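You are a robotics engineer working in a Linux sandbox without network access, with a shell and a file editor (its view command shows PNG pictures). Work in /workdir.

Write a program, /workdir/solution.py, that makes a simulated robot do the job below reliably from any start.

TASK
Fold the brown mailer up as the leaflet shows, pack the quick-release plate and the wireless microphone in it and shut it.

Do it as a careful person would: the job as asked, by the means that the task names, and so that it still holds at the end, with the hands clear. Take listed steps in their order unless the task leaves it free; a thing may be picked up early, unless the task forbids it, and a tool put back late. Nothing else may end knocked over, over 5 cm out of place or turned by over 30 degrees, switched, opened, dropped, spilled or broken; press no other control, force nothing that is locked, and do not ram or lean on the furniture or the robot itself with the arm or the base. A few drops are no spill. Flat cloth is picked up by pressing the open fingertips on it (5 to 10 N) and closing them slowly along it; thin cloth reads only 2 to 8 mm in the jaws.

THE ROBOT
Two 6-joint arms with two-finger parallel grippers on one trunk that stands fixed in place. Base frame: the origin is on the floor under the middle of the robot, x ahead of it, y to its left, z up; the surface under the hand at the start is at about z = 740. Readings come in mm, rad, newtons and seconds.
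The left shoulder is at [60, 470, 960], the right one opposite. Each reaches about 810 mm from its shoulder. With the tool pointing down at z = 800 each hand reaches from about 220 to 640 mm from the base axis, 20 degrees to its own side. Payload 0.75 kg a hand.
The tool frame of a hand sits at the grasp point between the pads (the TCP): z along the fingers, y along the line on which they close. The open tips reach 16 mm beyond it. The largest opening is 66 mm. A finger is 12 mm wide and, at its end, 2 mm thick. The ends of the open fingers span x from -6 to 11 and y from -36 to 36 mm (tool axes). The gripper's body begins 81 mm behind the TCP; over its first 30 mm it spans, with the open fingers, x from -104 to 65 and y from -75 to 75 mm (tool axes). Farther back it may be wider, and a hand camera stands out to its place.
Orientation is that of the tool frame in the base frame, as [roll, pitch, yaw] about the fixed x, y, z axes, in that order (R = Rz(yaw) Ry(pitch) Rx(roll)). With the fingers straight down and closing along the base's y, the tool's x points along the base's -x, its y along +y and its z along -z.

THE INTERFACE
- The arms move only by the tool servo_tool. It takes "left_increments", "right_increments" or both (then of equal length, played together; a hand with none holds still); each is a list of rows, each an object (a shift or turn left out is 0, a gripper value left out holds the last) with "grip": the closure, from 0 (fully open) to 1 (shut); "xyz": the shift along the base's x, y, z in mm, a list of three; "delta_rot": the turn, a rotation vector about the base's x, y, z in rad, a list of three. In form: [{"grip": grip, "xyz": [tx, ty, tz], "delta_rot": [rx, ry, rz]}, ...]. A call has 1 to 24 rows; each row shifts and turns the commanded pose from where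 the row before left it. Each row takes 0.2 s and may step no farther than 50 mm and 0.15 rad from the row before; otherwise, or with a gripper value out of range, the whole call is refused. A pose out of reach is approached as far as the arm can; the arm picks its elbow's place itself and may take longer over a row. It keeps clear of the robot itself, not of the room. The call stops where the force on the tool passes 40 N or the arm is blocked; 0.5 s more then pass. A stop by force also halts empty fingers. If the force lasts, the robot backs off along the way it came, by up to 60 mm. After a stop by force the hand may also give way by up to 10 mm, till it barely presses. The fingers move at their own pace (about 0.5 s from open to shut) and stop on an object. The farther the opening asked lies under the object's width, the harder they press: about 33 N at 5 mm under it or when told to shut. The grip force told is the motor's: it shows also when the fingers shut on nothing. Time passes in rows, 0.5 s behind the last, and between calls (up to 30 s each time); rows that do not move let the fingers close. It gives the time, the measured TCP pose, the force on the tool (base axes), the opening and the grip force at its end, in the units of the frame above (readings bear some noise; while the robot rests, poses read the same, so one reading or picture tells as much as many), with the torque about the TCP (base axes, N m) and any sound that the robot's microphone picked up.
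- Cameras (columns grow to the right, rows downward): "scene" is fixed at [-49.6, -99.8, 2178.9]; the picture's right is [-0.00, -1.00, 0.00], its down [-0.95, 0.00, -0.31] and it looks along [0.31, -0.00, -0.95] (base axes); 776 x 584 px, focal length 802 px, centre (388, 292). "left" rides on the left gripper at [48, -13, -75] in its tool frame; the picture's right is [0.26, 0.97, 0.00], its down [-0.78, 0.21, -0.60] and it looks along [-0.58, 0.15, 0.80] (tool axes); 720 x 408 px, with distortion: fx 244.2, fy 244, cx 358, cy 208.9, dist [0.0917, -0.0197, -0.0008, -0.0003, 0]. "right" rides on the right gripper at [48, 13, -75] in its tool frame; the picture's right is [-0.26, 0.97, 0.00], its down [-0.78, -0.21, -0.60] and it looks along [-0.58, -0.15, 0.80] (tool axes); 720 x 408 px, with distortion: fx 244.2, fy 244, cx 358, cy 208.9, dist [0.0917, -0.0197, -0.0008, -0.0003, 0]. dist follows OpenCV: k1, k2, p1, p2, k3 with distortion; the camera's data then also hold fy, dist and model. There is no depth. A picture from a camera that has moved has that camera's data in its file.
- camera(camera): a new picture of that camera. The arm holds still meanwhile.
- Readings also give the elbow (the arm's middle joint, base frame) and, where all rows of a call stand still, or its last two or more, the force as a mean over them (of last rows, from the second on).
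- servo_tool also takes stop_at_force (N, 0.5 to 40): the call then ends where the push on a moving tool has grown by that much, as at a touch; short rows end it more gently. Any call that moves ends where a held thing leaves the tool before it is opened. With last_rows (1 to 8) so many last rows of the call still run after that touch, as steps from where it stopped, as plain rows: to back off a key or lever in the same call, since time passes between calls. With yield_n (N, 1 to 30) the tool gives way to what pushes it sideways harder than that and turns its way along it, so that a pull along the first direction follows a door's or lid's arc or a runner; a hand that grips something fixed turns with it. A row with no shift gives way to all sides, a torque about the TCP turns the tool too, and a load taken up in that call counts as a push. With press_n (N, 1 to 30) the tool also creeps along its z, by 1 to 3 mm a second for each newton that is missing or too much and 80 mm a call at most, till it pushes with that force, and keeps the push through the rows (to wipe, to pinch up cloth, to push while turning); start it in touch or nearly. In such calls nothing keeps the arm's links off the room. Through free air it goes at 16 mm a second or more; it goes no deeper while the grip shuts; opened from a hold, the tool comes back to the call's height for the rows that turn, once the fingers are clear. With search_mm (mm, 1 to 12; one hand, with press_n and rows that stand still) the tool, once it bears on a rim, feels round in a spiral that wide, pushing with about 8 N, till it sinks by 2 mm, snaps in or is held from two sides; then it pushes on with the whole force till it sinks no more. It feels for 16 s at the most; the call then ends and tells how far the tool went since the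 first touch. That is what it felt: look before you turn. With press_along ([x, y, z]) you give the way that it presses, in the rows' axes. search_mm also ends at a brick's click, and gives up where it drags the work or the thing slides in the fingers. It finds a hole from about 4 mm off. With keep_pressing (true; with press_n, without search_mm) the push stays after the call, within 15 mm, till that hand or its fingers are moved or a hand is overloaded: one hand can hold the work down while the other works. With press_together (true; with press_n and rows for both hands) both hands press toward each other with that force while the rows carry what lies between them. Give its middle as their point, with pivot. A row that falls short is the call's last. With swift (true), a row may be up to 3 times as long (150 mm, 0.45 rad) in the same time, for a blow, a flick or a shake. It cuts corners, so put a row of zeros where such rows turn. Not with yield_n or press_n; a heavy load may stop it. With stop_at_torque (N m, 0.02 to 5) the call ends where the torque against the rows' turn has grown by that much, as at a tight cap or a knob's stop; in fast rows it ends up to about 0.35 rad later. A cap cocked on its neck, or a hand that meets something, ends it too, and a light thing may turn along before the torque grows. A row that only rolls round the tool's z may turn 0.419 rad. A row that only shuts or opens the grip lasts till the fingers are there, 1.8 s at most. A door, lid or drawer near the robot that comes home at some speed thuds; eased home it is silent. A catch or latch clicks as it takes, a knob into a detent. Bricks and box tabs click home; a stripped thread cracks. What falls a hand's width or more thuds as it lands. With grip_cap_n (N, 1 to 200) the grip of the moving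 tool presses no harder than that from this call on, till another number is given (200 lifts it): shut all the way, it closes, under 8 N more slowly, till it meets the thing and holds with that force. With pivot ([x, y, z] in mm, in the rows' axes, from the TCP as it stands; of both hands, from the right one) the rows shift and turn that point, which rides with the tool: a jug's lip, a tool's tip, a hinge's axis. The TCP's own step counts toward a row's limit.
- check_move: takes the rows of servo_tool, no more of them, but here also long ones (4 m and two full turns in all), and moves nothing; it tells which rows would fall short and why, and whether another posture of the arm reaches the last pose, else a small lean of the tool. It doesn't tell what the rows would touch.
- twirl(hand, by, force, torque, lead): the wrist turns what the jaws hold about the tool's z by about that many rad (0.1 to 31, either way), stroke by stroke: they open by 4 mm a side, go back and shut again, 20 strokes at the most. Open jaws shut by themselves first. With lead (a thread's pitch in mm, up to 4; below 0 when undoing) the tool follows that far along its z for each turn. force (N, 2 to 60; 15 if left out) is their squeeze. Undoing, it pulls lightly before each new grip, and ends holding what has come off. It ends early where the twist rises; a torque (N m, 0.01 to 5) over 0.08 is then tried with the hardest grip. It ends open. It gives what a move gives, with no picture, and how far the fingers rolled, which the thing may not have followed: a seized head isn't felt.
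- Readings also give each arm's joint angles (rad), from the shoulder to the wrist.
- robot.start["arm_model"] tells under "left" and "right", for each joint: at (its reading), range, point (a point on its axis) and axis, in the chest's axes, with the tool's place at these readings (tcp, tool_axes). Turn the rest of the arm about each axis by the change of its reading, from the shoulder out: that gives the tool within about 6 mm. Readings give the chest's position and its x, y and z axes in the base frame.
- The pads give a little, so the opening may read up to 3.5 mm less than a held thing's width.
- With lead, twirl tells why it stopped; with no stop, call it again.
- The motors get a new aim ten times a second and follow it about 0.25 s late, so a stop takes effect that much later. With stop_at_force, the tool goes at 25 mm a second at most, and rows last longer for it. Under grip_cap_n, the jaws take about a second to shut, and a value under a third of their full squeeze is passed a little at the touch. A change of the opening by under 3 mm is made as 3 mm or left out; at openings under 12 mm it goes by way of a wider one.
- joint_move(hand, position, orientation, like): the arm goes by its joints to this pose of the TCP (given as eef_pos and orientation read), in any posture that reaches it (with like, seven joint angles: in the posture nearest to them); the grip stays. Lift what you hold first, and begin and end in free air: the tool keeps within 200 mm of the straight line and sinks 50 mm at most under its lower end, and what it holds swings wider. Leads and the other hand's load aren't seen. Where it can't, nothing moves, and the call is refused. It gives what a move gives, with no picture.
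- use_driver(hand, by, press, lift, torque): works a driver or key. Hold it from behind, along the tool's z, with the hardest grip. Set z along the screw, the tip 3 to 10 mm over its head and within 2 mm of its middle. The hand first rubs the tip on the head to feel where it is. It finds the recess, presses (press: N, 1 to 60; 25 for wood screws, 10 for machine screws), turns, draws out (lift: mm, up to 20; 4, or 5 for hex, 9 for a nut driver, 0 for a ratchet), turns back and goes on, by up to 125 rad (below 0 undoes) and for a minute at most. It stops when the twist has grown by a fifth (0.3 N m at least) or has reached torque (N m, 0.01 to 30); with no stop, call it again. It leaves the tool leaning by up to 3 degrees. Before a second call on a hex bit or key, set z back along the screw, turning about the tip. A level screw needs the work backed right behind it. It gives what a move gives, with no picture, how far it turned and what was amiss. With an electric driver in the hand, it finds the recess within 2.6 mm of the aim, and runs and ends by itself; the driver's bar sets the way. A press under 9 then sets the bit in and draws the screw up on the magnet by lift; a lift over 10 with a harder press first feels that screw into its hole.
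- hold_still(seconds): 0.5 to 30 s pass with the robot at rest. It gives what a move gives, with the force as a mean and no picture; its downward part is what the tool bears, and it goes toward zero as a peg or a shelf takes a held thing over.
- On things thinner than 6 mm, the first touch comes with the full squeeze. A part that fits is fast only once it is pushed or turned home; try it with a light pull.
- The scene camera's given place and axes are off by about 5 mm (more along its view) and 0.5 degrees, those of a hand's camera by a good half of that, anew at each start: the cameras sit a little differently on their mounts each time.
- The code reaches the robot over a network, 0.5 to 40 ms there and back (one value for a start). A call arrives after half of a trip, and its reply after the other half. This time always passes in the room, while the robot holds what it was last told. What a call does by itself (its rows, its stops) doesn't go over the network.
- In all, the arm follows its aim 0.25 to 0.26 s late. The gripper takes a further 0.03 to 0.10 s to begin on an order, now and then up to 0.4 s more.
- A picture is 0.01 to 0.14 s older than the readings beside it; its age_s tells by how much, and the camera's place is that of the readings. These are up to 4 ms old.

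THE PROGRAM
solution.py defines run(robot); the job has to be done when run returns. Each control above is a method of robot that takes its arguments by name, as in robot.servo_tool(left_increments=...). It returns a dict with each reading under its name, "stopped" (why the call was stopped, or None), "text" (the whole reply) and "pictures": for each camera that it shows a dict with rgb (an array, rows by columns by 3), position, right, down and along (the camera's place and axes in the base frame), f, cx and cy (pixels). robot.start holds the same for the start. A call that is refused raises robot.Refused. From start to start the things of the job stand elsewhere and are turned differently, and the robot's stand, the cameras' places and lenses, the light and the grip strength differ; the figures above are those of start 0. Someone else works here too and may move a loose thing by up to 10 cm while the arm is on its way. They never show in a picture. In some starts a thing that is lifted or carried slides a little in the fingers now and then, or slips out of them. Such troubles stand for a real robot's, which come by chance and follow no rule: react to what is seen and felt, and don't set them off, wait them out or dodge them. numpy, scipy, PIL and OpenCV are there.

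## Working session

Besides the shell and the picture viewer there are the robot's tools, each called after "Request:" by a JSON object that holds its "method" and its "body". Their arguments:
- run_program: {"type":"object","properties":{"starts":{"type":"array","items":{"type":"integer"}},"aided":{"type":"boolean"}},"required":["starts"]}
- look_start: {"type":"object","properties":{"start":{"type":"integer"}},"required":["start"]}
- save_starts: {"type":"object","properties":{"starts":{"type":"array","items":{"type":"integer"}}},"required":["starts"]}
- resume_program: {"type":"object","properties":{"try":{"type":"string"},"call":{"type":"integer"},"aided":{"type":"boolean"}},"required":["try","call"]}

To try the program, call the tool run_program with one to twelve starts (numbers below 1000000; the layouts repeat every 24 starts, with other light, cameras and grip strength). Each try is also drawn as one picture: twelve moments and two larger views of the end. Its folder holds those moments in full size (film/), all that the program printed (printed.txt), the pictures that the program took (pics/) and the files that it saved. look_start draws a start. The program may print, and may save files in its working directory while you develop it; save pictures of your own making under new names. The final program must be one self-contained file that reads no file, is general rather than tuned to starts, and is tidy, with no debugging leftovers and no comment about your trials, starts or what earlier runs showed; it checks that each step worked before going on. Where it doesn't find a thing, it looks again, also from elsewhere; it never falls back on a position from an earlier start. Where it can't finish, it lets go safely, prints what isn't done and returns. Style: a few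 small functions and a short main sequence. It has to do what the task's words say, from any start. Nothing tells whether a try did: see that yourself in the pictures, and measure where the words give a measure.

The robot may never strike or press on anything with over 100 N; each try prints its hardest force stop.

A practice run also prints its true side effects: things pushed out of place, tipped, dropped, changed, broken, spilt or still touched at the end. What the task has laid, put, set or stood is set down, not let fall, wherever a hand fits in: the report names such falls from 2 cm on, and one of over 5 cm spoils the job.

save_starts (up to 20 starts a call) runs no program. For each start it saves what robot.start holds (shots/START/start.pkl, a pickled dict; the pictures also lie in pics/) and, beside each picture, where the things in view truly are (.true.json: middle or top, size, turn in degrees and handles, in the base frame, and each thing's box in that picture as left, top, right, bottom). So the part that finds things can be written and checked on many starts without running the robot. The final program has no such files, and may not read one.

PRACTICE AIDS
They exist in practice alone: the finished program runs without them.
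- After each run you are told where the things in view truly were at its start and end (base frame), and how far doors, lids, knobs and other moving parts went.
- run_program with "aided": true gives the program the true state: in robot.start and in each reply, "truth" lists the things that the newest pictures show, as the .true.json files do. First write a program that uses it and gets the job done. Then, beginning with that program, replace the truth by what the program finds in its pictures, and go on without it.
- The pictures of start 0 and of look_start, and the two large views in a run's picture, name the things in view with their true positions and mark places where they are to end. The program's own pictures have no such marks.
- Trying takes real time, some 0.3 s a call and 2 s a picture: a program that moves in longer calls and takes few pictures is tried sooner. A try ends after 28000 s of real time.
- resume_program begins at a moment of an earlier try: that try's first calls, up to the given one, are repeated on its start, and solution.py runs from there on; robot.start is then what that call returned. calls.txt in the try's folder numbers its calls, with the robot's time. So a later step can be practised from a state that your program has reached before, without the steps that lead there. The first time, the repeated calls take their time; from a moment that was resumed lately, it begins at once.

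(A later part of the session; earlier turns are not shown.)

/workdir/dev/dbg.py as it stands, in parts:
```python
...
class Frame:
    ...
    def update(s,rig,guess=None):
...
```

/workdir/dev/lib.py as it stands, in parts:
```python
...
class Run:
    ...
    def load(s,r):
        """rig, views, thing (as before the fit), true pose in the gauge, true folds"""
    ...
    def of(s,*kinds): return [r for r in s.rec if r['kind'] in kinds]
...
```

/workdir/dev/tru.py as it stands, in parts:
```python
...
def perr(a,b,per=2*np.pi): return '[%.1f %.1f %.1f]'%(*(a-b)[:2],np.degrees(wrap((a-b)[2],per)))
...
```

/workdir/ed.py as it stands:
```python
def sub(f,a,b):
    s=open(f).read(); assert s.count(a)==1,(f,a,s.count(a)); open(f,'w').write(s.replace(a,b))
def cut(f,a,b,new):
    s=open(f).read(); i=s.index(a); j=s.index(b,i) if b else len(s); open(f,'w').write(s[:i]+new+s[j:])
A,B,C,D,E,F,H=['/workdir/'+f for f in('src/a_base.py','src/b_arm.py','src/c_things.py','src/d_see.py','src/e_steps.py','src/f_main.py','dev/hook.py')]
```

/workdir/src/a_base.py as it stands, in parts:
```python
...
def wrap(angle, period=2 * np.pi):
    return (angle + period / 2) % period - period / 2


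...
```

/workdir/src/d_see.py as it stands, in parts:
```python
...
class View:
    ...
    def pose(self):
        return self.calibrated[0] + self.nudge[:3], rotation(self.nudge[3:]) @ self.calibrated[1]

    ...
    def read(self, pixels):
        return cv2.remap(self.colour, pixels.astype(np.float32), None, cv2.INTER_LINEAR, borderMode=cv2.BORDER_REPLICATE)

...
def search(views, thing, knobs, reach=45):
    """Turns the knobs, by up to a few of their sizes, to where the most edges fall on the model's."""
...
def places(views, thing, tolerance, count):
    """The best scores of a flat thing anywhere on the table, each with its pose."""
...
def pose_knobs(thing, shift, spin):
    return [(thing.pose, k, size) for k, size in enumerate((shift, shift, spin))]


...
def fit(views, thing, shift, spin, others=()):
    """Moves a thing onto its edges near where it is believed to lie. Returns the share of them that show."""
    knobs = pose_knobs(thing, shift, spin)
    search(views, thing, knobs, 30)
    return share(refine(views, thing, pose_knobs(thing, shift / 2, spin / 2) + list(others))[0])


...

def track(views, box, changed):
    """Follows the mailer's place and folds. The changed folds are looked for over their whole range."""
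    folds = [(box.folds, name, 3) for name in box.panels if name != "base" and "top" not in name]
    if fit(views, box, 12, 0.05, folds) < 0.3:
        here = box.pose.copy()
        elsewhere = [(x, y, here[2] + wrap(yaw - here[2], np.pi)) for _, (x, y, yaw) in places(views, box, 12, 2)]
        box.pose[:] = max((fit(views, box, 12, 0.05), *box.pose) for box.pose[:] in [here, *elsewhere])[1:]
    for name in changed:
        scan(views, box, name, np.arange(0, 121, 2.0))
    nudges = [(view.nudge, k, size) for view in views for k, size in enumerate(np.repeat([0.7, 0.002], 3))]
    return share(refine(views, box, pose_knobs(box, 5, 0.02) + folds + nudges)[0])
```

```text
truly, at the start (base frame, mm): brown mailer middle [388.0, 63.0, 741.0], turned 155.0 degrees; quick-release plate middle [549.0, 282.0, 748.0], turned -150.0 degrees; brown mailer inside top [386.0, 59.0, 743.0], turned 155.0 degrees; wireless microphone middle [430.0, -253.0, 749.0], turned -131.0 degrees; brown mailer lid middle [310.0, -104.0, 741.0], turned to -0.0 degrees (shut 90.0, open 0.0); brown mailer back wall middle [348.0, -21.0, 741.0], turned to -0.0 degrees (shut 90.0, open 0.0); brown mailer left lid wing middle [409.0, -152.0, 741.0], turned to 0.0 degrees (shut 90.0, open 0.0); brown mailer tuck flap middle [272.0, -183.0, 741.0], turned to -0.0 degrees (shut 90.0, open 0.0); brown mailer front wall middle [427.0, 147.0, 741.0], turned to 0.0 degrees (shut 90.0, open 0.0); brown mailer left back ear middle [460.0, -72.0, 741.0], turned to 0.0 degrees (shut 90.0, open 0.0); brown mailer right lid wing middle [209.0, -58.0, 741.0], turned to 0.0 degrees (shut 90.0, open 0.0); brown mailer right front ear middle [316.0, 198.0, 741.0], turned to -0.0 degrees (shut 90.0, open 0.0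); brown mailer right back ear middle [238.0, 32.0, 741.0], turned to 0.0 degrees (shut 90.0, open 0.0); brown mailer left front ear middle [538.0, 94.0, 741.0], turned to -0.0 degrees (shut 90.0, open 0.0); brown mailer left outer wall middle [506.0, 8.0, 741.0], turned to 0.0 degrees (shut 90.0, open 0.0); brown mailer left wall top middle [537.0, -7.0, 741.0], turned to 0.0 degrees (shut 90.0, open 0.0)
truly, at the end (base frame, mm): brown mailer right wall top middle [360.0, -99.0, 805.0], turned to 79.9 degrees (shut 90.0, open 0.0); brown mailer left wall top middle [355.0, 91.0, 805.0], turned to 80.2 degrees (shut 90.0, open 0.0); brown mailer right outer wall middle [360.0, -103.0, 773.0], turned to 89.6 degrees (shut 90.0, open 0.0); brown mailer left outer wall middle [355.0, 94.0, 773.0], turned to 89.6 degrees (shut 90.0, open 0.0); brown mailer right inner wall middle [360.0, -96.0, 775.0], turned to 99.3 degrees (shut 90.0, open 0.0); brown mailer right lid wing middle [360.0, -92.0, 779.0], turned to 89.1 degrees (shut 90.0, open 0.0); brown mailer left inner wall middle [355.0, 87.0, 775.0], turned to 99.1 degrees (shut 90.0, open 0.0); brown mailer left lid wing middle [356.0, 83.0, 779.0], turned to 89.1 degrees (shut 90.0, open 0.0); brown mailer lid middle [358.0, -4.0, 802.0], turned to 91.5 degrees (shut 90.0, open 0.0); brown mailer front wall middle [296.0, -6.0, 773.0], turned to 89.3 degrees (shut 90.0, open 0.0); brown mailer tuck flap middle [299.0, -6.0, 772.0], turned to 88.1 degrees (shut 90.0, open 0.0); leaflet middle [695.0, -419.0, 873.0], turned -89.0 degrees; brown mailer back wall middle [419.0, -3.0, 773.0], turned to 90.7 degrees (shut 90.0, open 0.0)
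truly, parts that move: brown mailer lid turns from 90 (shut) to 0 (open) degrees: -0 at the start, -2.1 to 91.5 on the way, 91.5 at the end; brown mailer back wall turns from 90 (shut) to 0 (open) degrees: -0 at the start, -0.3 to 138.7 on the way, 90.7 at the end; brown mailer left lid wing turns from 90 (shut) to 0 (open) degrees: 0 at the start, -0.2 to 107 on the way, 89.1 at the end; brown mailer tuck flap turns from 90 (shut) to 0 (open) degrees: -0 at the start, -0 to 118.2 on the way, 88.1 at the end; brown mailer front wall turns from 90 (shut) to 0 (open) degrees: 0 at the start, 0 to 139.3 on the way, 89.3 at the end; brown mailer left back ear turns from 90 (shut) to 0 (open) degrees: 0 at the start, -16.8 to 165.9 on the way, 89.6 at the end; brown mailer right lid wing turns from 90 (shut) to 0 (open) degrees: 0 at the start, -0.1 to 105.8 on the way, 89.1 at the end; brown mailer right front ear turns from 90 (shut) to 0 (open) degrees: -0 at the start, -16.9 to 172 on the way, 89.6 at the end
Backing off: the item is not in the fingers
CASE (20, 140, None)
Backing off: forced drop
Backing off: forced drop
Backing off: the microphone lay where it could not be grasped
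Backing off: the microphone lay where it could not be grasped

start 179: the program ran to its end; ended at 1114 s after 707 calls; force stops 0; side effects: none; picture: runs/080_start179/film.png
truly, at the start (base frame, mm): brown mailer middle [341.0, -64.0, 741.0], turned -73.0 degrees; quick-release plate middle [533.0, 253.0, 748.0], turned -167.0 degrees; brown mailer inside top [345.0, -63.0, 743.0], turned -73.0 degrees; wireless microphone middle [552.0, -287.0, 749.0], turned -95.0 degrees; brown mailer right inner wall middle [400.0, -255.0, 741.0], turned to 0.0 degrees (shut 90.0, open 0.0); brown mailer right wall top middle [390.0, -222.0, 741.0], turned to 0.0 degrees (shut 90.0, open 0.0); brown mailer right outer wall middle [380.0, -189.0, 741.0], turned to 0.0 degrees (shut 90.0, open 0.0); brown mailer right back ear middle [465.0, -154.0, 741.0], turned to 0.0 degrees (shut 90.0, open 0.0); brown mailer right front ear middle [290.0, -209.0, 741.0], turned to -0.0 degrees (shut 90.0, open 0.0); brown mailer left outer wall middle [302.0, 60.0, 741.0], turned to 0.0 degrees (shut 90.0, open 0.0); brown mailer left wall top middle [291.0, 93.0, 741.0], turned to 0.0 degrees (shut 90.0, open 0.0); brown mailer left inner wall middle [281.0, 126.0, 741.0], turned to 0.0 degrees (shut 90.0, open 0.0); brown mailer left front ear middle [217.0, 25.0, 741.0], turned to -0.0 degrees (shut 90.0, open 0.0); brown mailer left back ear middle [392.0, 80.0, 741.0], turned to 0.0 degrees (shut 90.0, open 0.0); brown mailer right lid wing middle [551.0, -114.0, 741.0], turned to 0.0 degrees (shut 90.0, open 0.0); brown mailer front wall middle [252.0, -92.0, 741.0], turned to 0.0 degrees (shut 90.0, open 0.0)
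truly, at the end (base frame, mm): brown mailer right wall top middle [355.0, -100.0, 805.0], turned to 80.9 degrees (shut 90.0, open 0.0); brown mailer right outer wall middle [355.0, -103.0, 773.0], turned to 89.6 degrees (shut 90.0, open 0.0); brown mailer left wall top middle [357.0, 91.0, 805.0], turned to 80.1 degrees (shut 90.0, open 0.0); brown mailer right inner wall middle [356.0, -96.0, 775.0], turned to 98.4 degrees (shut 90.0, open 0.0); brown mailer right lid wing middle [356.0, -92.0, 779.0], turned to 89.1 degrees (shut 90.0, open 0.0); brown mailer left outer wall middle [357.0, 94.0, 773.0], turned to 89.6 degrees (shut 90.0, open 0.0); brown mailer left inner wall middle [357.0, 87.0, 775.0], turned to 99.1 degrees (shut 90.0, open 0.0); brown mailer left lid wing middle [358.0, 83.0, 779.0], turned to 89.1 degrees (shut 90.0, open 0.0); brown mailer lid middle [357.0, -4.0, 802.0], turned to 91.2 degrees (shut 90.0, open 0.0); brown mailer front wall middle [294.0, -4.0, 773.0], turned to 89.2 degrees (shut 90.0, open 0.0); brown mailer tuck flap middle [298.0, -4.0, 772.0], turned to 88.3 degrees (shut 90.0, open 0.0); brown mailer back wall middle [417.0, -5.0, 773.0], turned to 91.0 degrees (shut 90.0, open 0.0)
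truly, parts that move: brown mailer right inner wall turns from 90 (shut) to 0 (open) degrees: 0 at the start, 0 to 109.8 on the way, 98.4 at the end; brown mailer right wall top turns from 90 (shut) to 0 (open) degrees: 0 at the start, 0 to 98.4 on the way, 80.9 at the end; brown mailer right outer wall turns from 90 (shut) to 0 (open) degrees: 0 at the start, -0.1 to 91.9 on the way, 89.6 at the end; brown mailer right back ear turns from 90 (shut) to 0 (open) degrees: 0 at the start, -17.6 to 165.8 on the way, 89.6 at the end; brown mailer right front ear turns from 90 (shut) to 0 (open) degrees: -0 at the start, -15.9 to 172 on the way, 89.5 at the end; brown mailer left outer wall turns from 90 (shut) to 0 (open) degrees: 0 at the start, 0 to 90.4 on the way, 89.6 at the end; brown mailer left wall top turns from 90 (shut) to 0 (open) degrees: 0 at the start, -0.1 to 98.1 on the way, 80.1 at the end; brown mailer left inner wall turns from 90 (shut) to 0 (open) degrees: 0 at the start, 0 to 108.9 on the way, 99.1 at the end
CASE (None, 160, None)
Backing off: forced drop
Backing off: the microphone lay where it could not be grasped
Backing off: the microphone lay where it could not be grasped

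start 180: the program ran to its end; ended at 1128 s after 729 calls; force stops 0; side effects: return mic was dropped, not set down; wireless microphone was let fall 8 cm into its place; picture: runs/080_start180/film.png
truly, at the start (base frame, mm): brown mailer middle [286.0, 16.0, 741.0], turned -82.0 degrees; quick-release plate middle [406.0, 306.0, 748.0], turned 59.0 degrees; brown mailer inside top [290.0, 16.0, 743.0], turned -82.0 degrees; wireless microphone middle [340.0, -258.0, 749.0], turned 23.0 degrees; brown mailer right outer wall middle [305.0, -113.0, 741.0], turned to 0.0 degrees (shut 90.0, open 0.0); brown mailer right wall top middle [310.0, -147.0, 741.0], turned to 0.0 degrees (shut 90.0, open 0.0); brown mailer right back ear middle [395.0, -92.0, 741.0], turned to 0.0 degrees (shut 90.0, open 0.0); brown mailer right inner wall middle [315.0, -181.0, 741.0], turned to 0.0 degrees (shut 90.0, open 0.0); brown mailer left back ear middle [359.0, 150.0, 741.0], turned to 0.0 degrees (shut 90.0, open 0.0); brown mailer right front ear middle [213.0, -119.0, 741.0], turned to -0.0 degrees (shut 90.0, open 0.0); brown mailer left lid wing middle [453.0, 152.0, 741.0], turned to 0.0 degrees (shut 90.0, open 0.0); brown mailer back wall middle [378.0, 30.0, 741.0], turned to -0.0 degrees (shut 90.0, open 0.0); brown mailer left wall top middle [262.0, 179.0, 741.0], turned to 0.0 degrees (shut 90.0, open 0.0); brown mailer left outer wall middle [267.0, 144.0, 741.0], turned to 0.0 degrees (shut 90.0, open 0.0); brown mailer left inner wall middle [257.0, 213.0, 741.0], turned to 0.0 degrees (shut 90.0, open 0.0); brown mailer right lid wing middle [486.0, -66.0, 741.0], turned to 0.0 degrees (shut 90.0, open 0.0)
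truly, at the end (base frame, mm): brown mailer left wall top middle [360.0, 96.0, 805.0], turned to 79.9 degrees (shut 90.0, open 0.0); brown mailer right wall top middle [354.0, -94.0, 805.0], turned to 80.7 degrees (shut 90.0, open 0.0); brown mailer left outer wall middle [360.0, 99.0, 773.0], turned to 89.6 degrees (shut 90.0, open 0.0); brown mailer right outer wall middle [354.0, -98.0, 773.0], turned to 89.6 degrees (shut 90.0, open 0.0); brown mailer left inner wall middle [360.0, 92.0, 775.0], turned to 99.3 degrees (shut 90.0, open 0.0); brown mailer left lid wing middle [360.0, 88.0, 779.0], turned to 89.1 degrees (shut 90.0, open 0.0); brown mailer right inner wall middle [355.0, -91.0, 775.0], turned to 98.5 degrees (shut 90.0, open 0.0); brown mailer right lid wing middle [355.0, -87.0, 779.0], turned to 89.1 degrees (shut 90.0, open 0.0); brown mailer lid middle [357.0, 1.0, 802.0], turned to 91.1 degrees (shut 90.0, open 0.0); brown mailer front wall middle [295.0, 3.0, 773.0], turned to 89.2 degrees (shut 90.0, open 0.0); brown mailer back wall middle [418.0, -1.0, 773.0], turned to 91.1 degrees (shut 90.0, open 0.0); leaflet middle [709.0, -401.0, 873.0], turned -92.0 degrees
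truly, parts that move: brown mailer right outer wall turns from 90 (shut) to 0 (open) degrees: 0 at the start, -0.1 to 92.5 on the way, 89.6 at the end; brown mailer right wall top turns from 90 (shut) to 0 (open) degrees: 0 at the start, 0 to 98.1 on the way, 80.7 at the end; brown mailer right back ear turns from 90 (shut) to 0 (open) degrees: 0 at the start, -16.7 to 165.3 on the way, 89.5 at the end; brown mailer right inner wall turns from 90 (shut) to 0 (open) degrees: 0 at the start, 0 to 110.7 on the way, 98.5 at the end; brown mailer left back ear turns from 90 (shut) to 0 (open) degrees: 0 at the start, -17.2 to 163.9 on the way, 89.6 at the end; brown mailer right front ear turns from 90 (shut) to 0 (open) degrees: -0 at the start, -17.3 to 168.1 on the way, 89.5 at the end; brown mailer left lid wing turns from 90 (shut) to 0 (open) degrees: 0 at the start, -0.6 to 100.9 on the way, 89.1 at the end; brown mailer back wall turns from 90 (shut) to 0 (open) degrees: -0 at the start, -0.2 to 139.5 on the way, 91.1 at the end
CASE (120, 5, None)
Backing off: forced drop
Backing off: the quick-release plate lay where it could not be grasped
Backing off: the quick-release plate lay where it could not be grasped
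Backing off: forced drop

start 181: the program ran to its end; ended at 1174 s after 826 calls; force stops 0; side effects: return plate was dropped, not set down; return mic was dropped, not set down; quick-release plate was let fall 7 cm into its place; wireless microphone was let fall 6 cm into its place; picture: runs/080_start181/film.png
truly, at the start (base frame, mm): brown mailer middle [287.0, -17.0, 741.0], turned -85.0 degrees; quick-release plate middle [507.0, 217.0, 748.0], turned 1.0 degrees; brown mailer inside top [291.0, -17.0, 743.0], turned -85.0 degrees; wireless microphone middle [451.0, -298.0, 749.0], turned 132.0 degrees; brown mailer right inner wall middle [305.0, -215.0, 741.0], turned to 0.0 degrees (shut 90.0, open 0.0); brown mailer right wall top middle [302.0, -181.0, 741.0], turned to 0.0 degrees (shut 90.0, open 0.0); brown mailer right back ear middle [389.0, -131.0, 741.0], turned to 0.0 degrees (shut 90.0, open 0.0); brown mailer right outer wall middle [298.0, -147.0, 741.0], turned to 0.0 degrees (shut 90.0, open 0.0); brown mailer right lid wing middle [481.0, -110.0, 741.0], turned to 0.0 degrees (shut 90.0, open 0.0); brown mailer right front ear middle [206.0, -147.0, 741.0], turned to -0.0 degrees (shut 90.0, open 0.0); brown mailer left back ear middle [367.0, 113.0, 741.0], turned to 0.0 degrees (shut 90.0, open 0.0); brown mailer left outer wall middle [275.0, 112.0, 741.0], turned to 0.0 degrees (shut 90.0, open 0.0); brown mailer left wall top middle [272.0, 147.0, 741.0], turned to 0.0 degrees (shut 90.0, open 0.0); brown mailer left inner wall middle [269.0, 181.0, 741.0], turned to 0.0 degrees (shut 90.0, open 0.0); brown mailer back wall middle [380.0, -9.0, 741.0], turned to -0.0 degrees (shut 90.0, open 0.0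); brown mailer left lid wing middle [461.0, 110.0, 741.0], turned to 0.0 degrees (shut 90.0, open 0.0)
truly, at the end (base frame, mm): brown mailer middle [388.0, -4.0, 741.0], turned -92.0 degrees; quick-release plate middle [390.0, 57.0, 751.0], turned -92.0 degrees; brown mailer inside top [392.0, -4.0, 743.0], turned -92.0 degrees; wireless microphone middle [379.0, -160.0, 765.0], turned 29.0 degrees; brown mailer right lid wing middle [446.0, -116.0, 865.0], turned to 0.2 degrees (shut 90.0, open 0.0); brown mailer right wall top middle [384.0, -99.0, 805.0], turned to 78.3 degrees (shut 90.0, open 0.0); brown mailer right front ear middle [350.0, -97.0, 772.0], turned to 89.6 degrees (shut 90.0, open 0.0); brown mailer right outer wall middle [384.0, -102.0, 773.0], turned to 89.7 degrees (shut 90.0, open 0.0); brown mailer left wall top middle [392.0, 92.0, 805.0], turned to 80.1 degrees (shut 90.0, open 0.0); brown mailer left lid wing middle [455.0, 104.0, 865.0], turned to 0.2 degrees (shut 90.0, open 0.0); brown mailer right inner wall middle [384.0, -95.0, 775.0], turned to 100.9 degrees (shut 90.0, open 0.0); brown mailer left outer wall middle [392.0, 95.0, 773.0], turned to 89.6 degrees (shut 90.0, open 0.0); brown mailer left inner wall middle [392.0, 88.0, 775.0], turned to 99.1 degrees (shut 90.0, open 0.0); brown mailer front wall middle [326.0, -1.0, 773.0], turned to 89.0 degrees (shut 90.0, open 0.0); brown mailer lid middle [451.0, -6.0, 864.0], turned to -0.5 degrees (shut 90.0, open 0.0); brown mailer tuck flap middle [452.0, -6.0, 952.0], turned to -0.0 degrees (shut 90.0, open 0.0)
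truly, parts that move: brown mailer right inner wall turns from 90 (shut) to 0 (open) degrees: 0 at the start, 0 to 108.2 on the way, 100.9 at the end; brown mailer right wall top turns from 90 (shut) to 0 (open) degrees: 0 at the start, 0 to 89.9 on the way, 78.3 at the end; brown mailer right back ear turns from 90 (shut) to 0 (open) degrees: 0 at the start, -16.7 to 165.2 on the way, 89.6 at the end; brown mailer right outer wall turns from 90 (shut) to 0 (open) degrees: 0 at the start, -0.2 to 94.5 on the way, 89.7 at the end; brown mailer right lid wing turns from 90 (shut) to 0 (open) degrees: 0 at the start, 0 to 0.2 on the way, 0.2 at the end; brown mailer right front ear turns from 90 (shut) to 0 (open) degrees: -0 at the start, -16.2 to 170.3 on the way, 89.6 at the end; brown mailer left back ear turns from 90 (shut) to 0 (open) degrees: 0 at the start, -17.5 to 166.3 on the way, 89.6 at the end; brown mailer left outer wall turns from 90 (shut) to 0 (open) degrees: 0 at the start, -0.1 to 90.4 on the way, 89.6 at the end
CASE (60, 105, None)
Backing off: forced drop
Backing off: forced drop
Backing off: the microphone is not where it should be
Backing off: the microphone is not where it should be
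Backing off: the microphone lay where it could not be grasped
Backing off: the microphone lay where it could not be grasped
Backing off: the microphone lay where it could not be grasped
Backing off: right hand out of reach, approached as far as the arm can
Backing off: the microphone lay where it could not be grasped
FAIL packR the microphone keeps getting away
```

```bash
cd /workdir; for n in 173 175 181 174; do echo == $n; sed -n '/# packR/,/# tuck/p' runs/080_start$n/log.txt | grep -v "^    \." | cut -c1-150 | head -24; done
```

```text
== 173
# packR call 487 t 771.0
  peer 0.94 at [399.0, -430.0, 749.0] err [-0.5 0.4 -0.2]
  FORCED drop at 75
  SNAG pack forced drop
  locate micro at [392.0, -47.0, 752.0] err [3.2 0.6 -26.8]
  look 0.50 at (393 -7 -88.0)  err [0.8 -0.6 -0.2] F89 B89 L-1 lfe90 lbe90 lo90 lt80 li100(86) rfe90 rbe90 rw1 ro90 rt80 ri99
  pack 0.31 
  SNAG pack the microphone is not where it should be
  locate micro at [392.0, -47.0, 752.0] err [2.8 0.6 -29.0]
  look 0.49 at (393 -7 -88.0)  err [0.6 -0.6 -0.3] F89 B89 L-1 lfe90 lbe90 lo90 lt80 li100(85) rfe90 rbe90 rw1 ro90 rt80 ri99
  pack 0.31 
  SNAG pack the microphone is not where it should be
  locate micro at [392.0, -47.0, 752.0] err [277.2 -310.5 82.3]
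  look 0.49 at (393 -7 -88.0)  err [1.0 -0.7 -0.1] F89 B89 L-1 lfe90 lbe90 lo90 lt80 li100(85) rfe90 rbe90 rw1 ro90 rt80 ri99
  peer 0.22 at [392.0, -47.0, 752.0] err [272.0 -315.3 -89.4]
  SNAG pack the microphone is not where it should be
  locate micro at [392.0, -47.0, 752.0] err [278.6 -309.5 83.8]
  look 0.50 at (393 -7 -88.0)  err [0.7 -0.6 -0.2] F89 B89 L-1 lfe90 lbe90 lo90 lt80 li100(85) rfe90 rbe90 rw1 ro90 rt80 ri99
  peer 0.20 at [392.0, -47.0, 752.0] err [272.3 -315.9 -89.3]
  SNAG pack the microphone is not where it should be
  locate micro at [392.0, -47.0, 752.0] err [281.6 -590.8 34.9]
  look 0.51 at (393 -7 -88.0)  err [0.7 -0.5 -0.2] F89 B89 L-1 lfe90 lbe90 lo90 lt80 li100(85) rfe90 rbe90 rw1 ro90 rt80 ri99
  peer 0.10 at [392.0, -47.0, 752.0] err [291.0 -597.4 28.6]
  SNAG pack the microphone is not where it should be
== 175
# packR call 584 t 878.9
  look 0.12 0.09 at (338 75 -115.6)  err [21.3 -13.5 -24.7] F90 B90 L-2 lfe90 lbe90 lw0(-4) lo90 lt82 li98(86) rbe90 rw-1(6) ro90 rt80 ri99(86)
FAIL packR the mailer is not to be seen
F90 B90 L-2 lfe90 lbe90 lo90 lt82 li98 rbe90 rw-1 ro90 rt80 ri99
== 181
# packR call 468 t 747.7
  peer 0.92 at [388.0, -429.0, 749.0] err [-0.1 -0.0 0.0]
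  FORCED drop at 105
  SNAG pack forced drop
  locate micro at [371.0, -186.0, 765.0] err [-16.4 99.3 28.5]
  look 0.47 at (388 -4 -92.3)  err [0.3 -0.7 -0.2] F89 B90 lfe90 lbe90 lo90 lt80 li99 rfe90 rbe90(84) ro90 rt78 ri101(93)
  pack 0.25 
  SNAG pack the microphone is not where it should be
  locate micro at [371.0, -186.0, 765.0] err [-16.1 98.8 29.1]
  look 0.46 at (388 -4 -92.3)  err [0.4 -0.6 -0.2] F89 B90 lfe90 lbe90 lo90 lt80 li99 rfe90 rbe90(84) ro90 rt78 ri101(94)
  pack 0.24 
  SNAG pack the microphone is not where it should be
  locate micro at [371.0, -186.0, 765.0] err [-10.6 3.8 -72.5]
  look 0.46 at (388 -4 -92.3)  err [0.1 -0.7 -0.2] F89 B90 lfe90 lbe90 lo90 lt80 li99 rfe90 rbe90(83) ro90 rt78 ri101(93)
  SNAG pack the microphone lay where it could not be grasped
  locate micro at [371.0, -165.0, 765.0] err [-36.2 0.8 37.4]
  look 0.46 at (388 -4 -92.3)  err [0.5 -0.8 -0.2] F89 B90 lfe90 lbe90 lo90 lt80 li99 rfe90 rbe90(84) ro90 rt78 ri101(93)
  SNAG pack the microphone lay where it could not be grasped
  locate micro at [379.0, -160.0, 765.0] err [-48.1 -2.0 46.5]
  look 0.48 at (388 -4 -92.3)  err [-0.0 -0.8 -0.3] F89 B90 lfe90 lbe90 lo90 lt80 li99 rfe90 rbe90(84) ro90 rt78 ri101(94)
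  SNAG pack the microphone lay where it could not be grasped
  locate micro at [379.0, -160.0, 765.0] err [401.0 -237.7 -7.2]
  look 0.46 at (388 -4 -92.3)  err [0.5 -0.7 -0.3] F89 B90 lfe90 lbe90 lo90 lt80 li99 rfe90 rbe90(84) ro90 rt78 ri101(94)
  SNAG pack right hand out of reach, approached as far as the arm can
== 174
# packR call 447 t 730.6
  look 0.53 at (437 -62 -65.0)  err [1.0 -1.1 -0.1] F89 B90 lfe90 lo90 lt81 li98(93) rfe90 rbe90 ro90 rt82 ri97(89)
  look 0.56 at (395 1 -90.6)  err [0.6 -0.3 -0.0] F89 B90 lfe90 lo90 lt81 li98 rfe90 rbe90 ro90 rt82 ri97
  peer 0.90 at [394.0, -433.0, 749.0] err [2.6 -0.5 -1.0]
  FORCED drop at 50
  SNAG pack forced drop
  locate micro at [392.0, -46.0, 752.0] err [0.3 -4.0 -3.3]
  look 0.54 at (395 1 -90.6)  err [0.6 -0.2 0.0] F89 B90 lfe90 lbe90 lo90 lt81 li98 rfe90 rbe90 ro90 rt82 ri97
  pack 0.88 
# tuck call 551 t 876.3
```

```bash
cd /workdir; export OMP_NUM_THREADS=1 OPENBLAS_NUM_THREADS=1; cat > t35.py <<'E'
exec(open('dev/lib.py').read())
import sys
rnd=np.random.default_rng(int(sys.argv[1])); res={}
def old(V,box):
    here=box.pose.copy(); el=[(x,y,here[2]+wrap(a-here[2],np.pi)) for _,(x,y,a) in places(V,box,12,2)]
    box.pose[:]=max((fit(V,box,12,.05),*box.pose) for box.pose[:] in [here,*el])[1:]
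def roam(V,box,yaws,sp):
    for a in yaws:
        box.pose[:]=H+(0,0,a)
        for size in (45,15): search(V[-1:],box,pose_knobs(box,size,sp),70)
        yield box.pose.copy()
def new(V,box):
    el=list(roam(V,box,(-.5,-.25,0,.25,.5),.07))
    box.pose[:]=max((fit(V,box,12,.05),*box.pose) for box.pose[:] in el)[1:]
for n in (170+int(sys.argv[1]),173+int(sys.argv[1]),176+int(sys.argv[1])):
    R=Run('080_start%d'%n)
    for step in ('line','back','front','inner','lockL','wings'):
        rs=[r for r in R.of('track') if r['step']==step]
        if not rs: continue
        rig,V,box,p,F=R.load(rs[-1]); box.folds.update(F); out=[]
        for k in range(2):
            H=p+np.r_[rnd.uniform(-80,80,2),rnd.uniform(-.55,.55)]
            for f in (old,new):
                box.pose[:]=H; t=time.time(); f(V,box); ok=np.all(np.abs([*(box.pose-p)[:2],wrap((box.pose-p)[2])*150])<8); res.setdefault((f.__name__,step),[]).append(ok); out.append(f'{f.__name__}:{int(ok)} {time.time()-t:.0f}s')
        print(n,step,out,flush=True)
print({k:f'{sum(v)}/{len(v)}' for k,v in res.items()})
E
(timeout 560 python3 t35.py 0 > /tmp/o0 2>&1 & timeout 560 python3 t35.py 1 > /tmp/o1 2>&1; wait); tail -3 /tmp/o0 /tmp/o1
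```

```text
tail: option used in invalid context -- 3
```

```bash
tail -n 3 /tmp/o0; tail -n 3 /tmp/o1
```

```text
176 lockL ['old:0 1s', 'new:1 1s', 'old:0 1s', 'new:1 1s']
176 wings ['old:0 1s', 'new:1 1s', 'old:0 1s', 'new:1 1s']
{('old', 'line'): '6/6', ('new', 'line'): '6/6', ('old', 'back'): '6/6', ('new', 'back'): '6/6', ('old', 'front'): '6/6', ('new', 'front'): '6/6', ('old', 'inner'): '2/6', ('new', 'inner'): '6/6', ('old', 'lockL'): '4/6', ('new', 'lockL'): '6/6', ('old', 'wings'): '1/4', ('new', 'wings'): '4/4'}
177 lockL ['old:1 1s', 'new:1 2s', 'old:1 1s', 'new:1 1s']
177 wings ['old:0 2s', 'new:1 2s', 'old:0 2s', 'new:1 2s']
{('old', 'line'): '6/6', ('new', 'line'): '6/6', ('old', 'back'): '6/6', ('new', 'back'): '5/6', ('old', 'front'): '6/6', ('new', 'front'): '6/6', ('old', 'inner'): '6/6', ('new', 'inner'): '6/6', ('old', 'lockL'): '4/6', ('new', 'lockL'): '6/6', ('old', 'wings'): '0/6', ('new', 'wings'): '6/6'}
```

```bash
cd /workdir; export OMP_NUM_THREADS=1 OPENBLAS_NUM_THREADS=1; python3 - <<'E'
from ed import *
cut(D,"def track(","    for name in changed:",'''def roam(view, thing):
    """Poses that one picture suggests for a thing that has been pushed and turned a good way."""
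    for thing.pose[:] in thing.pose + np.outer(np.linspace(-0.75, 0.75, 7), Z):
        for shift in (45, 15):
            search([view], thing, pose_knobs(thing, shift, 0.07), 70)
        yield thing.pose.copy()


def track(views, box, changed):
    """Follows the mailer's place and folds. The changed folds are looked for over their whole range."""
    folds = [(box.folds, name, 3) for name in box.panels if name != "base" and "top" not in name]
    if fit(views, box, 12, 0.05, folds) < 0.35:
        candidates = [box.pose.copy(), *roam(views[-1], box), *(pose for _, pose in places(views, box, 12, 2))]
        box.pose[:] = max((fit(views, box, 12, 0.05), *box.pose) for box.pose[:] in candidates)[1:]
''')
E
cat > t36.py <<'E'
exec(open('dev/lib.py').read())
for name,step in (('080_start175','packR'),('079_start165','packR')):
    R=Run(name)
    for r in [r for r in R.of('track') if r['step']==step][:3]:
        rig,V,box,p,F=R.load(r); b=box.pose.copy(); t=time.time(); s=track(V,box,*r['args']); print(name,perr(b,p),'->',perr(box.pose,p),'%.2f %.0fs'%(s,time.time()-t))
E
python3 t36.py; grep -h "  look" runs/080*/log.txt runs/079*/log.txt | awk '{m=0; for(i=2;i<=NF&&$i!="at";i++) if($i>m) m=$i; print m}' | sort -n | head -20 | tr '\n' ' '
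```

```text
080_start175 [55.8 -75.3 25.5] -> [0.4 0.5 -0.1] 0.51 3s
080_start175 [55.8 -75.3 25.5] -> [0.3 0.3 -0.1] 0.49 10s
079_start165 [1.2 -0.2 0.1] -> [0.8 0.2 -0.1] 0.53 1s
079_start165 [70.2 -96.0 35.3] -> [1.0 -1.2 -0.0] 0.44 4s
079_start165 [1.4 -0.3 179.9] -> [1.0 -1.0 180.0] 0.32 4s
rw-1 rw-1 0.12 0.32 0.32 0.34 0.41 0.42 0.42 0.42 0.43 0.43 0.43 0.43 0.45 0.45 0.45 0.45 0.45 0.46 
```

```bash
cd /workdir; export OMP_NUM_THREADS=1 OPENBLAS_NUM_THREADS=1; cat src/[a-f]_*.py > solution.py; python3 smoke.py 0 1; python3 smoke.py 0.01 3 | tail -5; python3 -m pyflakes solution.py 2>&1 | head; wc solution.py; awk '{ if (length($0)>130) n++ } END {print n" lines >130"}' solution.py; awk 'length($0)>140 {print FILENAME": "FNR": "length($0)}' solution.py; python3 - <<'E'
import ast,re
s=open('/workdir/solution.py').read(); t=ast.parse(s)
names=[n.name for n in ast.walk(t) if isinstance(n,(ast.FunctionDef,ast.ClassDef))]+[x.id for n in t.body if isinstance(n,ast.Assign) for tg in n.targets for x in ast.walk(tg) if isinstance(x,ast.Name)]+[a.asname or a.name for n in t.body if isinstance(n,(ast.Import,ast.ImportFrom)) for a in n.names]
print([n for n in set(names) if len(re.findall(r'\b'+n+r'\b',s))<2])
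print(sorted(((n.end_lineno-n.lineno+1,n.name) for n in ast.walk(t) if isinstance(n,ast.FunctionDef)),reverse=True)[:8])
E
cp solution.py /workdir/v/final_081.py
```

```text
The mailer is folded, packed and shut.
calls 398
Backing off: force
Backing off: force
The mailer is folded, packed and shut.
calls 473
python3.13: No module named pyflakes
 1533  9372 72906 solution.py
10 lines >130
solution.py: 1004: 149
solution.py: 1096: 145
solution.py: 1438: 151
solution.py: 1472: 143
[]
[(31, 'calibrate'), (24, 'drag'), (21, 'lower_lid'), (20, 'lead_tuck'), (19, 'lay_in'), (19, 'fold_ears'), (18, 'roll_wall'), (18, 'outline_scores')]
```

Request:
{"method": "run_program", "body": {"starts": [182,183,184,185,186,187,188,189,190,191,192,193]}}

```text
start 182: the program ran to its end; ended at 1052 s after 611 calls; force stops 1, the hardest at 40 N; side effects: none; picture: runs/081_start182/film.png
truly, at the start (base frame, mm): brown mailer middle [396.0, -49.0, 741.0], turned 56.0 degrees; quick-release plate middle [394.0, 257.0, 748.0], turned 61.0 degrees; brown mailer inside top [393.0, -47.0, 743.0], turned 56.0 degrees; wireless microphone middle [299.0, -385.0, 749.0], turned -87.0 degrees; brown mailer back wall middle [319.0, 4.0, 741.0], turned to -0.0 degrees (shut 90.0, open 0.0); brown mailer right back ear middle [390.0, 104.0, 741.0], turned to 0.0 degrees (shut 90.0, open 0.0); brown mailer right lid wing middle [306.0, 147.0, 741.0], turned to 0.0 degrees (shut 90.0, open 0.0); brown mailer lid middle [244.0, 55.0, 741.0], turned to -0.0 degrees (shut 90.0, open 0.0); leaflet middle [601.0, -459.0, 873.0], turned -85.0 degrees; brown mailer right outer wall middle [470.0, 58.0, 741.0], turned to 0.0 degrees (shut 90.0, open 0.0); brown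 mailer left front ear middle [403.0, -202.0, 741.0], turned to -0.0 degrees (shut 90.0, open 0.0); brown mailer right wall top middle [489.0, 87.0, 741.0], turned to 0.0 degrees (shut 90.0, open 0.0); brown mailer right inner wall middle [509.0, 115.0, 741.0], turned to 0.0 degrees (shut 90.0, open 0.0); brown mailer left back ear middle [252.0, -98.0, 741.0], turned to 0.0 degrees (shut 90.0, open 0.0); brown mailer tuck flap middle [172.0, 105.0, 741.0], turned to -0.0 degrees (shut 90.0, open 0.0); brown mailer left lid wing middle [181.0, -36.0, 741.0], turned to 0.0 degrees (shut 90.0, open 0.0)
truly, at the end (base frame, mm): brown mailer right wall top middle [362.0, -98.0, 805.0], turned to 79.7 degrees (shut 90.0, open 0.0); brown mailer right outer wall middle [362.0, -102.0, 773.0], turned to 89.6 degrees (shut 90.0, open 0.0); brown mailer left wall top middle [358.0, 92.0, 805.0], turned to 79.6 degrees (shut 90.0, open 0.0); brown mailer right inner wall middle [362.0, -94.0, 775.0], turned to 99.6 degrees (shut 90.0, open 0.0); brown mailer left outer wall middle [358.0, 95.0, 773.0], turned to 89.6 degrees (shut 90.0, open 0.0); brown mailer right lid wing middle [363.0, -90.0, 779.0], turned to 89.1 degrees (shut 90.0, open 0.0); brown mailer left inner wall middle [358.0, 88.0, 775.0], turned to 99.7 degrees (shut 90.0, open 0.0); brown mailer left lid wing middle [359.0, 84.0, 779.0], turned to 89.1 degrees (shut 90.0, open 0.0); leaflet middle [616.0, -456.0, 873.0], turned -89.0 degrees; brown mailer lid middle [361.0, -3.0, 802.0], turned to 91.5 degrees (shut 90.0, open 0.0); brown mailer front wall middle [298.0, -5.0, 773.0], turned to 89.3 degrees (shut 90.0, open 0.0); brown mailer tuck flap middle [301.0, -4.0, 772.0], turned to 88.1 degrees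 (shut 90.0, open 0.0); brown mailer back wall middle [421.0, -2.0, 773.0], turned to 90.7 degrees (shut 90.0, open 0.0)
truly, parts that move: brown mailer back wall turns from 90 (shut) to 0 (open) degrees: -0 at the start, -0.4 to 139.1 on the way, 90.7 at the end; brown mailer right back ear turns from 90 (shut) to 0 (open) degrees: 0 at the start, -16.9 to 164.1 on the way, 89.6 at the end; brown mailer right lid wing turns from 90 (shut) to 0 (open) degrees: 0 at the start, 0 to 102.3 on the way, 89.1 at the end; brown mailer lid turns from 90 (shut) to 0 (open) degrees: -0 at the start, -1 to 91.5 on the way, 91.5 at the end; brown mailer right outer wall turns from 90 (shut) to 0 (open) degrees: 0 at the start, 0 to 93.9 on the way, 89.6 at the end; brown mailer left front ear turns from 90 (shut) to 0 (open) degrees: -0 at the start, -16.6 to 169.5 on the way, 89.6 at the end; brown mailer right wall top turns from 90 (shut) to 0 (open) degrees: 0 at the start, 0 to 96.5 on the way, 79.7 at the end; brown mailer right inner wall turns from 90 (shut) to 0 (open) degrees: 0 at the start, 0 to 109 on the way, 99.6 at the end
Backing off: stopped in row 9 (right hand): the force on the tool passed its limit at 40 N (the readings are from after the stop); the commanded pose is now the measured one
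The mailer is folded, packed and shut.

start 183: the program ran to its end; ended at 1003 s after 628 calls; force stops 0; side effects: none; picture: runs/081_start183/film.png
truly, at the start (base frame, mm): brown mailer middle [337.0, 22.0, 741.0], turned 162.0 degrees; quick-release plate middle [407.0, 220.0, 748.0], turned -65.0 degrees; brown mailer inside top [335.0, 18.0, 743.0], turned 162.0 degrees; wireless microphone middle [481.0, -379.0, 749.0], turned -29.0 degrees; brown mailer left lid wing middle [384.0, -189.0, 741.0], turned to 0.0 degrees (shut 90.0, open 0.0); brown mailer front wall middle [366.0, 110.0, 741.0], turned to 0.0 degrees (shut 90.0, open 0.0); brown mailer left back ear middle [425.0, -103.0, 741.0], turned to 0.0 degrees (shut 90.0, open 0.0); brown mailer lid middle [279.0, -154.0, 741.0], turned to -0.0 degrees (shut 90.0, open 0.0); brown mailer left front ear middle [482.0, 71.0, 741.0], turned to -0.0 degrees (shut 90.0, open 0.0); brown mailer back wall middle [308.0, -67.0, 741.0], turned to -0.0 degrees (shut 90.0, open 0.0); brown mailer tuck flap middle [252.0, -237.0, 741.0], turned to -0.0 degrees (shut 90.0, open 0.0); brown mailer right front ear middle [249.0, 147.0, 741.0], turned to -0.0 degrees (shut 90.0, open 0.0); brown mailer left outer wall middle [460.0, -19.0, 741.0], turned to 0.0 degrees (shut 90.0, open 0.0); brown mailer left wall top middle [493.0, -29.0, 741.0], turned to 0.0 degrees (shut 90.0, open 0.0); brown mailer left inner wall middle [526.0, -40.0, 741.0], turned to 0.0 degrees (shut 90.0, open 0.0); brown mailer right outer wall middle [213.0, 62.0, 741.0], turned to 0.0 degrees (shut 90.0, open 0.0)
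truly, at the end (base frame, mm): brown mailer left wall top middle [361.0, 105.0, 805.0], turned to 82.2 degrees (shut 90.0, open 0.0); brown mailer left outer wall middle [361.0, 109.0, 773.0], turned to 89.6 degrees (shut 90.0, open 0.0); brown mailer left inner wall middle [361.0, 101.0, 774.0], turned to 97.1 degrees (shut 90.0, open 0.0); brown mailer left lid wing middle [362.0, 97.0, 779.0], turned to 89.1 degrees (shut 90.0, open 0.0); brown mailer right wall top middle [360.0, -85.0, 805.0], turned to 81.6 degrees (shut 90.0, open 0.0); brown mailer right outer wall middle [360.0, -89.0, 773.0], turned to 89.6 degrees (shut 90.0, open 0.0); brown mailer right inner wall middle [360.0, -81.0, 774.0], turned to 97.6 degrees (shut 90.0, open 0.0); brown mailer right lid wing middle [360.0, -77.0, 779.0], turned to 89.1 degrees (shut 90.0, open 0.0); brown mailer lid middle [361.0, 10.0, 802.0], turned to 91.4 degrees (shut 90.0, open 0.0); brown mailer front wall middle [298.0, 10.0, 773.0], turned to 89.3 degrees (shut 90.0, open 0.0); brown mailer tuck flap middle [302.0, 10.0, 772.0], turned to 88.1 degrees (shut 90.0, open 0.0); brown mailer back wall middle [421.0, 10.0, 773.0], turned to 90.8 degrees (shut 90.0, open 0.0); leaflet middle [717.0, -389.0, 873.0], turned -89.0 degrees
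truly, parts that move: brown mailer left lid wing turns from 90 (shut) to 0 (open) degrees: 0 at the start, 0 to 104.9 on the way, 89.1 at the end; brown mailer front wall turns from 90 (shut) to 0 (open) degrees: 0 at the start, 0 to 139.8 on the way, 89.3 at the end; brown mailer left back ear turns from 90 (shut) to 0 (open) degrees: 0 at the start, -17 to 167.2 on the way, 89.5 at the end; brown mailer lid turns from 90 (shut) to 0 (open) degrees: -0 at the start, -2.7 to 91.4 on the way, 91.4 at the end; brown mailer left front ear turns from 90 (shut) to 0 (open) degrees: -0 at the start, -17 to 170.7 on the way, 89.5 at the end; brown mailer back wall turns from 90 (shut) to 0 (open) degrees: -0 at the start, -0.3 to 138.4 on the way, 90.8 at the end; brown mailer tuck flap turns from 90 (shut) to 0 (open) degrees: -0 at the start, -0 to 120.1 on the way, 88.1 at the end; brown mailer right front ear turns from 90 (shut) to 0 (open) degrees: -0 at the start, -16.8 to 169.8 on the way, 89.5 at the end
Backing off: the quick-release plate is not where it should be
The mailer is folded, packed and shut.

start 184: the program ran to its end; ended at 1062 s after 556 calls; force stops 0; side effects: none; picture: runs/081_start184/film.png
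truly, at the start (base frame, mm): brown mailer middle [349.0, 15.0, 741.0], turned -63.0 degrees; quick-release plate middle [568.0, 308.0, 748.0], turned -68.0 degrees; brown mailer inside top [353.0, 17.0, 743.0], turned -63.0 degrees; wireless microphone middle [546.0, -235.0, 749.0], turned -74.0 degrees; brown mailer left back ear middle [376.0, 166.0, 741.0], turned to 0.0 degrees (shut 90.0, open 0.0); brown mailer left lid wing middle [465.0, 197.0, 741.0], turned to 0.0 degrees (shut 90.0, open 0.0); brown mailer left wall top middle [275.0, 163.0, 741.0], turned to 0.0 degrees (shut 90.0, open 0.0); brown mailer left outer wall middle [291.0, 132.0, 741.0], turned to 0.0 degrees (shut 90.0, open 0.0); brown mailer left inner wall middle [260.0, 193.0, 741.0], turned to 0.0 degrees (shut 90.0, open 0.0); brown mailer lid middle [514.0, 98.0, 741.0], turned to -0.0 degrees (shut 90.0, open 0.0); brown mailer back wall middle [432.0, 57.0, 741.0], turned to -0.0 degrees (shut 90.0, open 0.0); brown mailer right front ear middle [322.0, -135.0, 741.0], turned to -0.0 degrees (shut 90.0, open 0.0); brown mailer front wall middle [266.0, -26.0, 741.0], turned to 0.0 degrees (shut 90.0, open 0.0); brown mailer tuck flap middle [592.0, 138.0, 741.0], turned to -0.0 degrees (shut 90.0, open 0.0); brown mailer right outer wall middle [407.0, -101.0, 741.0], turned to 0.0 degrees (shut 90.0, open 0.0); brown mailer right wall top middle [423.0, -132.0, 741.0], turned to 0.0 degrees (shut 90.0, open 0.0)
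truly, at the end (base frame, mm): brown mailer middle [383.0, 26.0, 741.0], turned -97.0 degrees; quick-release plate middle [393.0, 430.0, 748.0], turned -33.0 degrees; brown mailer inside top [387.0, 26.0, 743.0], turned -97.0 degrees; wireless microphone middle [393.0, -427.0, 749.0], turned 33.0 degrees; brown mailer left inner wall middle [406.0, 222.0, 755.0], turned to 22.2 degrees (shut 90.0, open 0.0); brown mailer left wall top middle [403.0, 190.0, 742.0], turned to 0.7 degrees (shut 90.0, open 0.0); brown mailer left front ear middle [350.0, 128.0, 779.0], turned to 86.3 degrees (shut 90.0, open 0.0); brown mailer left outer wall middle [399.0, 155.0, 742.0], turned to 0.6 degrees (shut 90.0, open 0.0); brown mailer right wall top middle [368.0, -108.0, 796.0], turned to 29.3 degrees (shut 90.0, open 0.0); brown mailer left back ear middle [445.0, 118.0, 781.0], turned to 82.9 degrees (shut 90.0, open 0.0); brown mailer right inner wall middle [371.0, -80.0, 812.0], turned to 73.1 degrees (shut 90.0, open 0.0); brown mailer right outer wall middle [370.0, -90.0, 767.0], turned to 54.2 degrees (shut 90.0, open 0.0); brown mailer left lid wing middle [518.0, 122.0, 849.0], turned to 0.2 degrees (shut 90.0, open 0.0); brown mailer right lid wing middle [491.0, -97.0, 850.0], turned to 3.2 degrees (shut 90.0, open 0.0); brown mailer right front ear middle [328.0, -64.0, 779.0], turned to 86.8 degrees (shut 90.0, open 0.0); brown mailer right back ear middle [422.0, -77.0, 781.0], turned to 83.9 degrees (shut 90.0, open 0.0)
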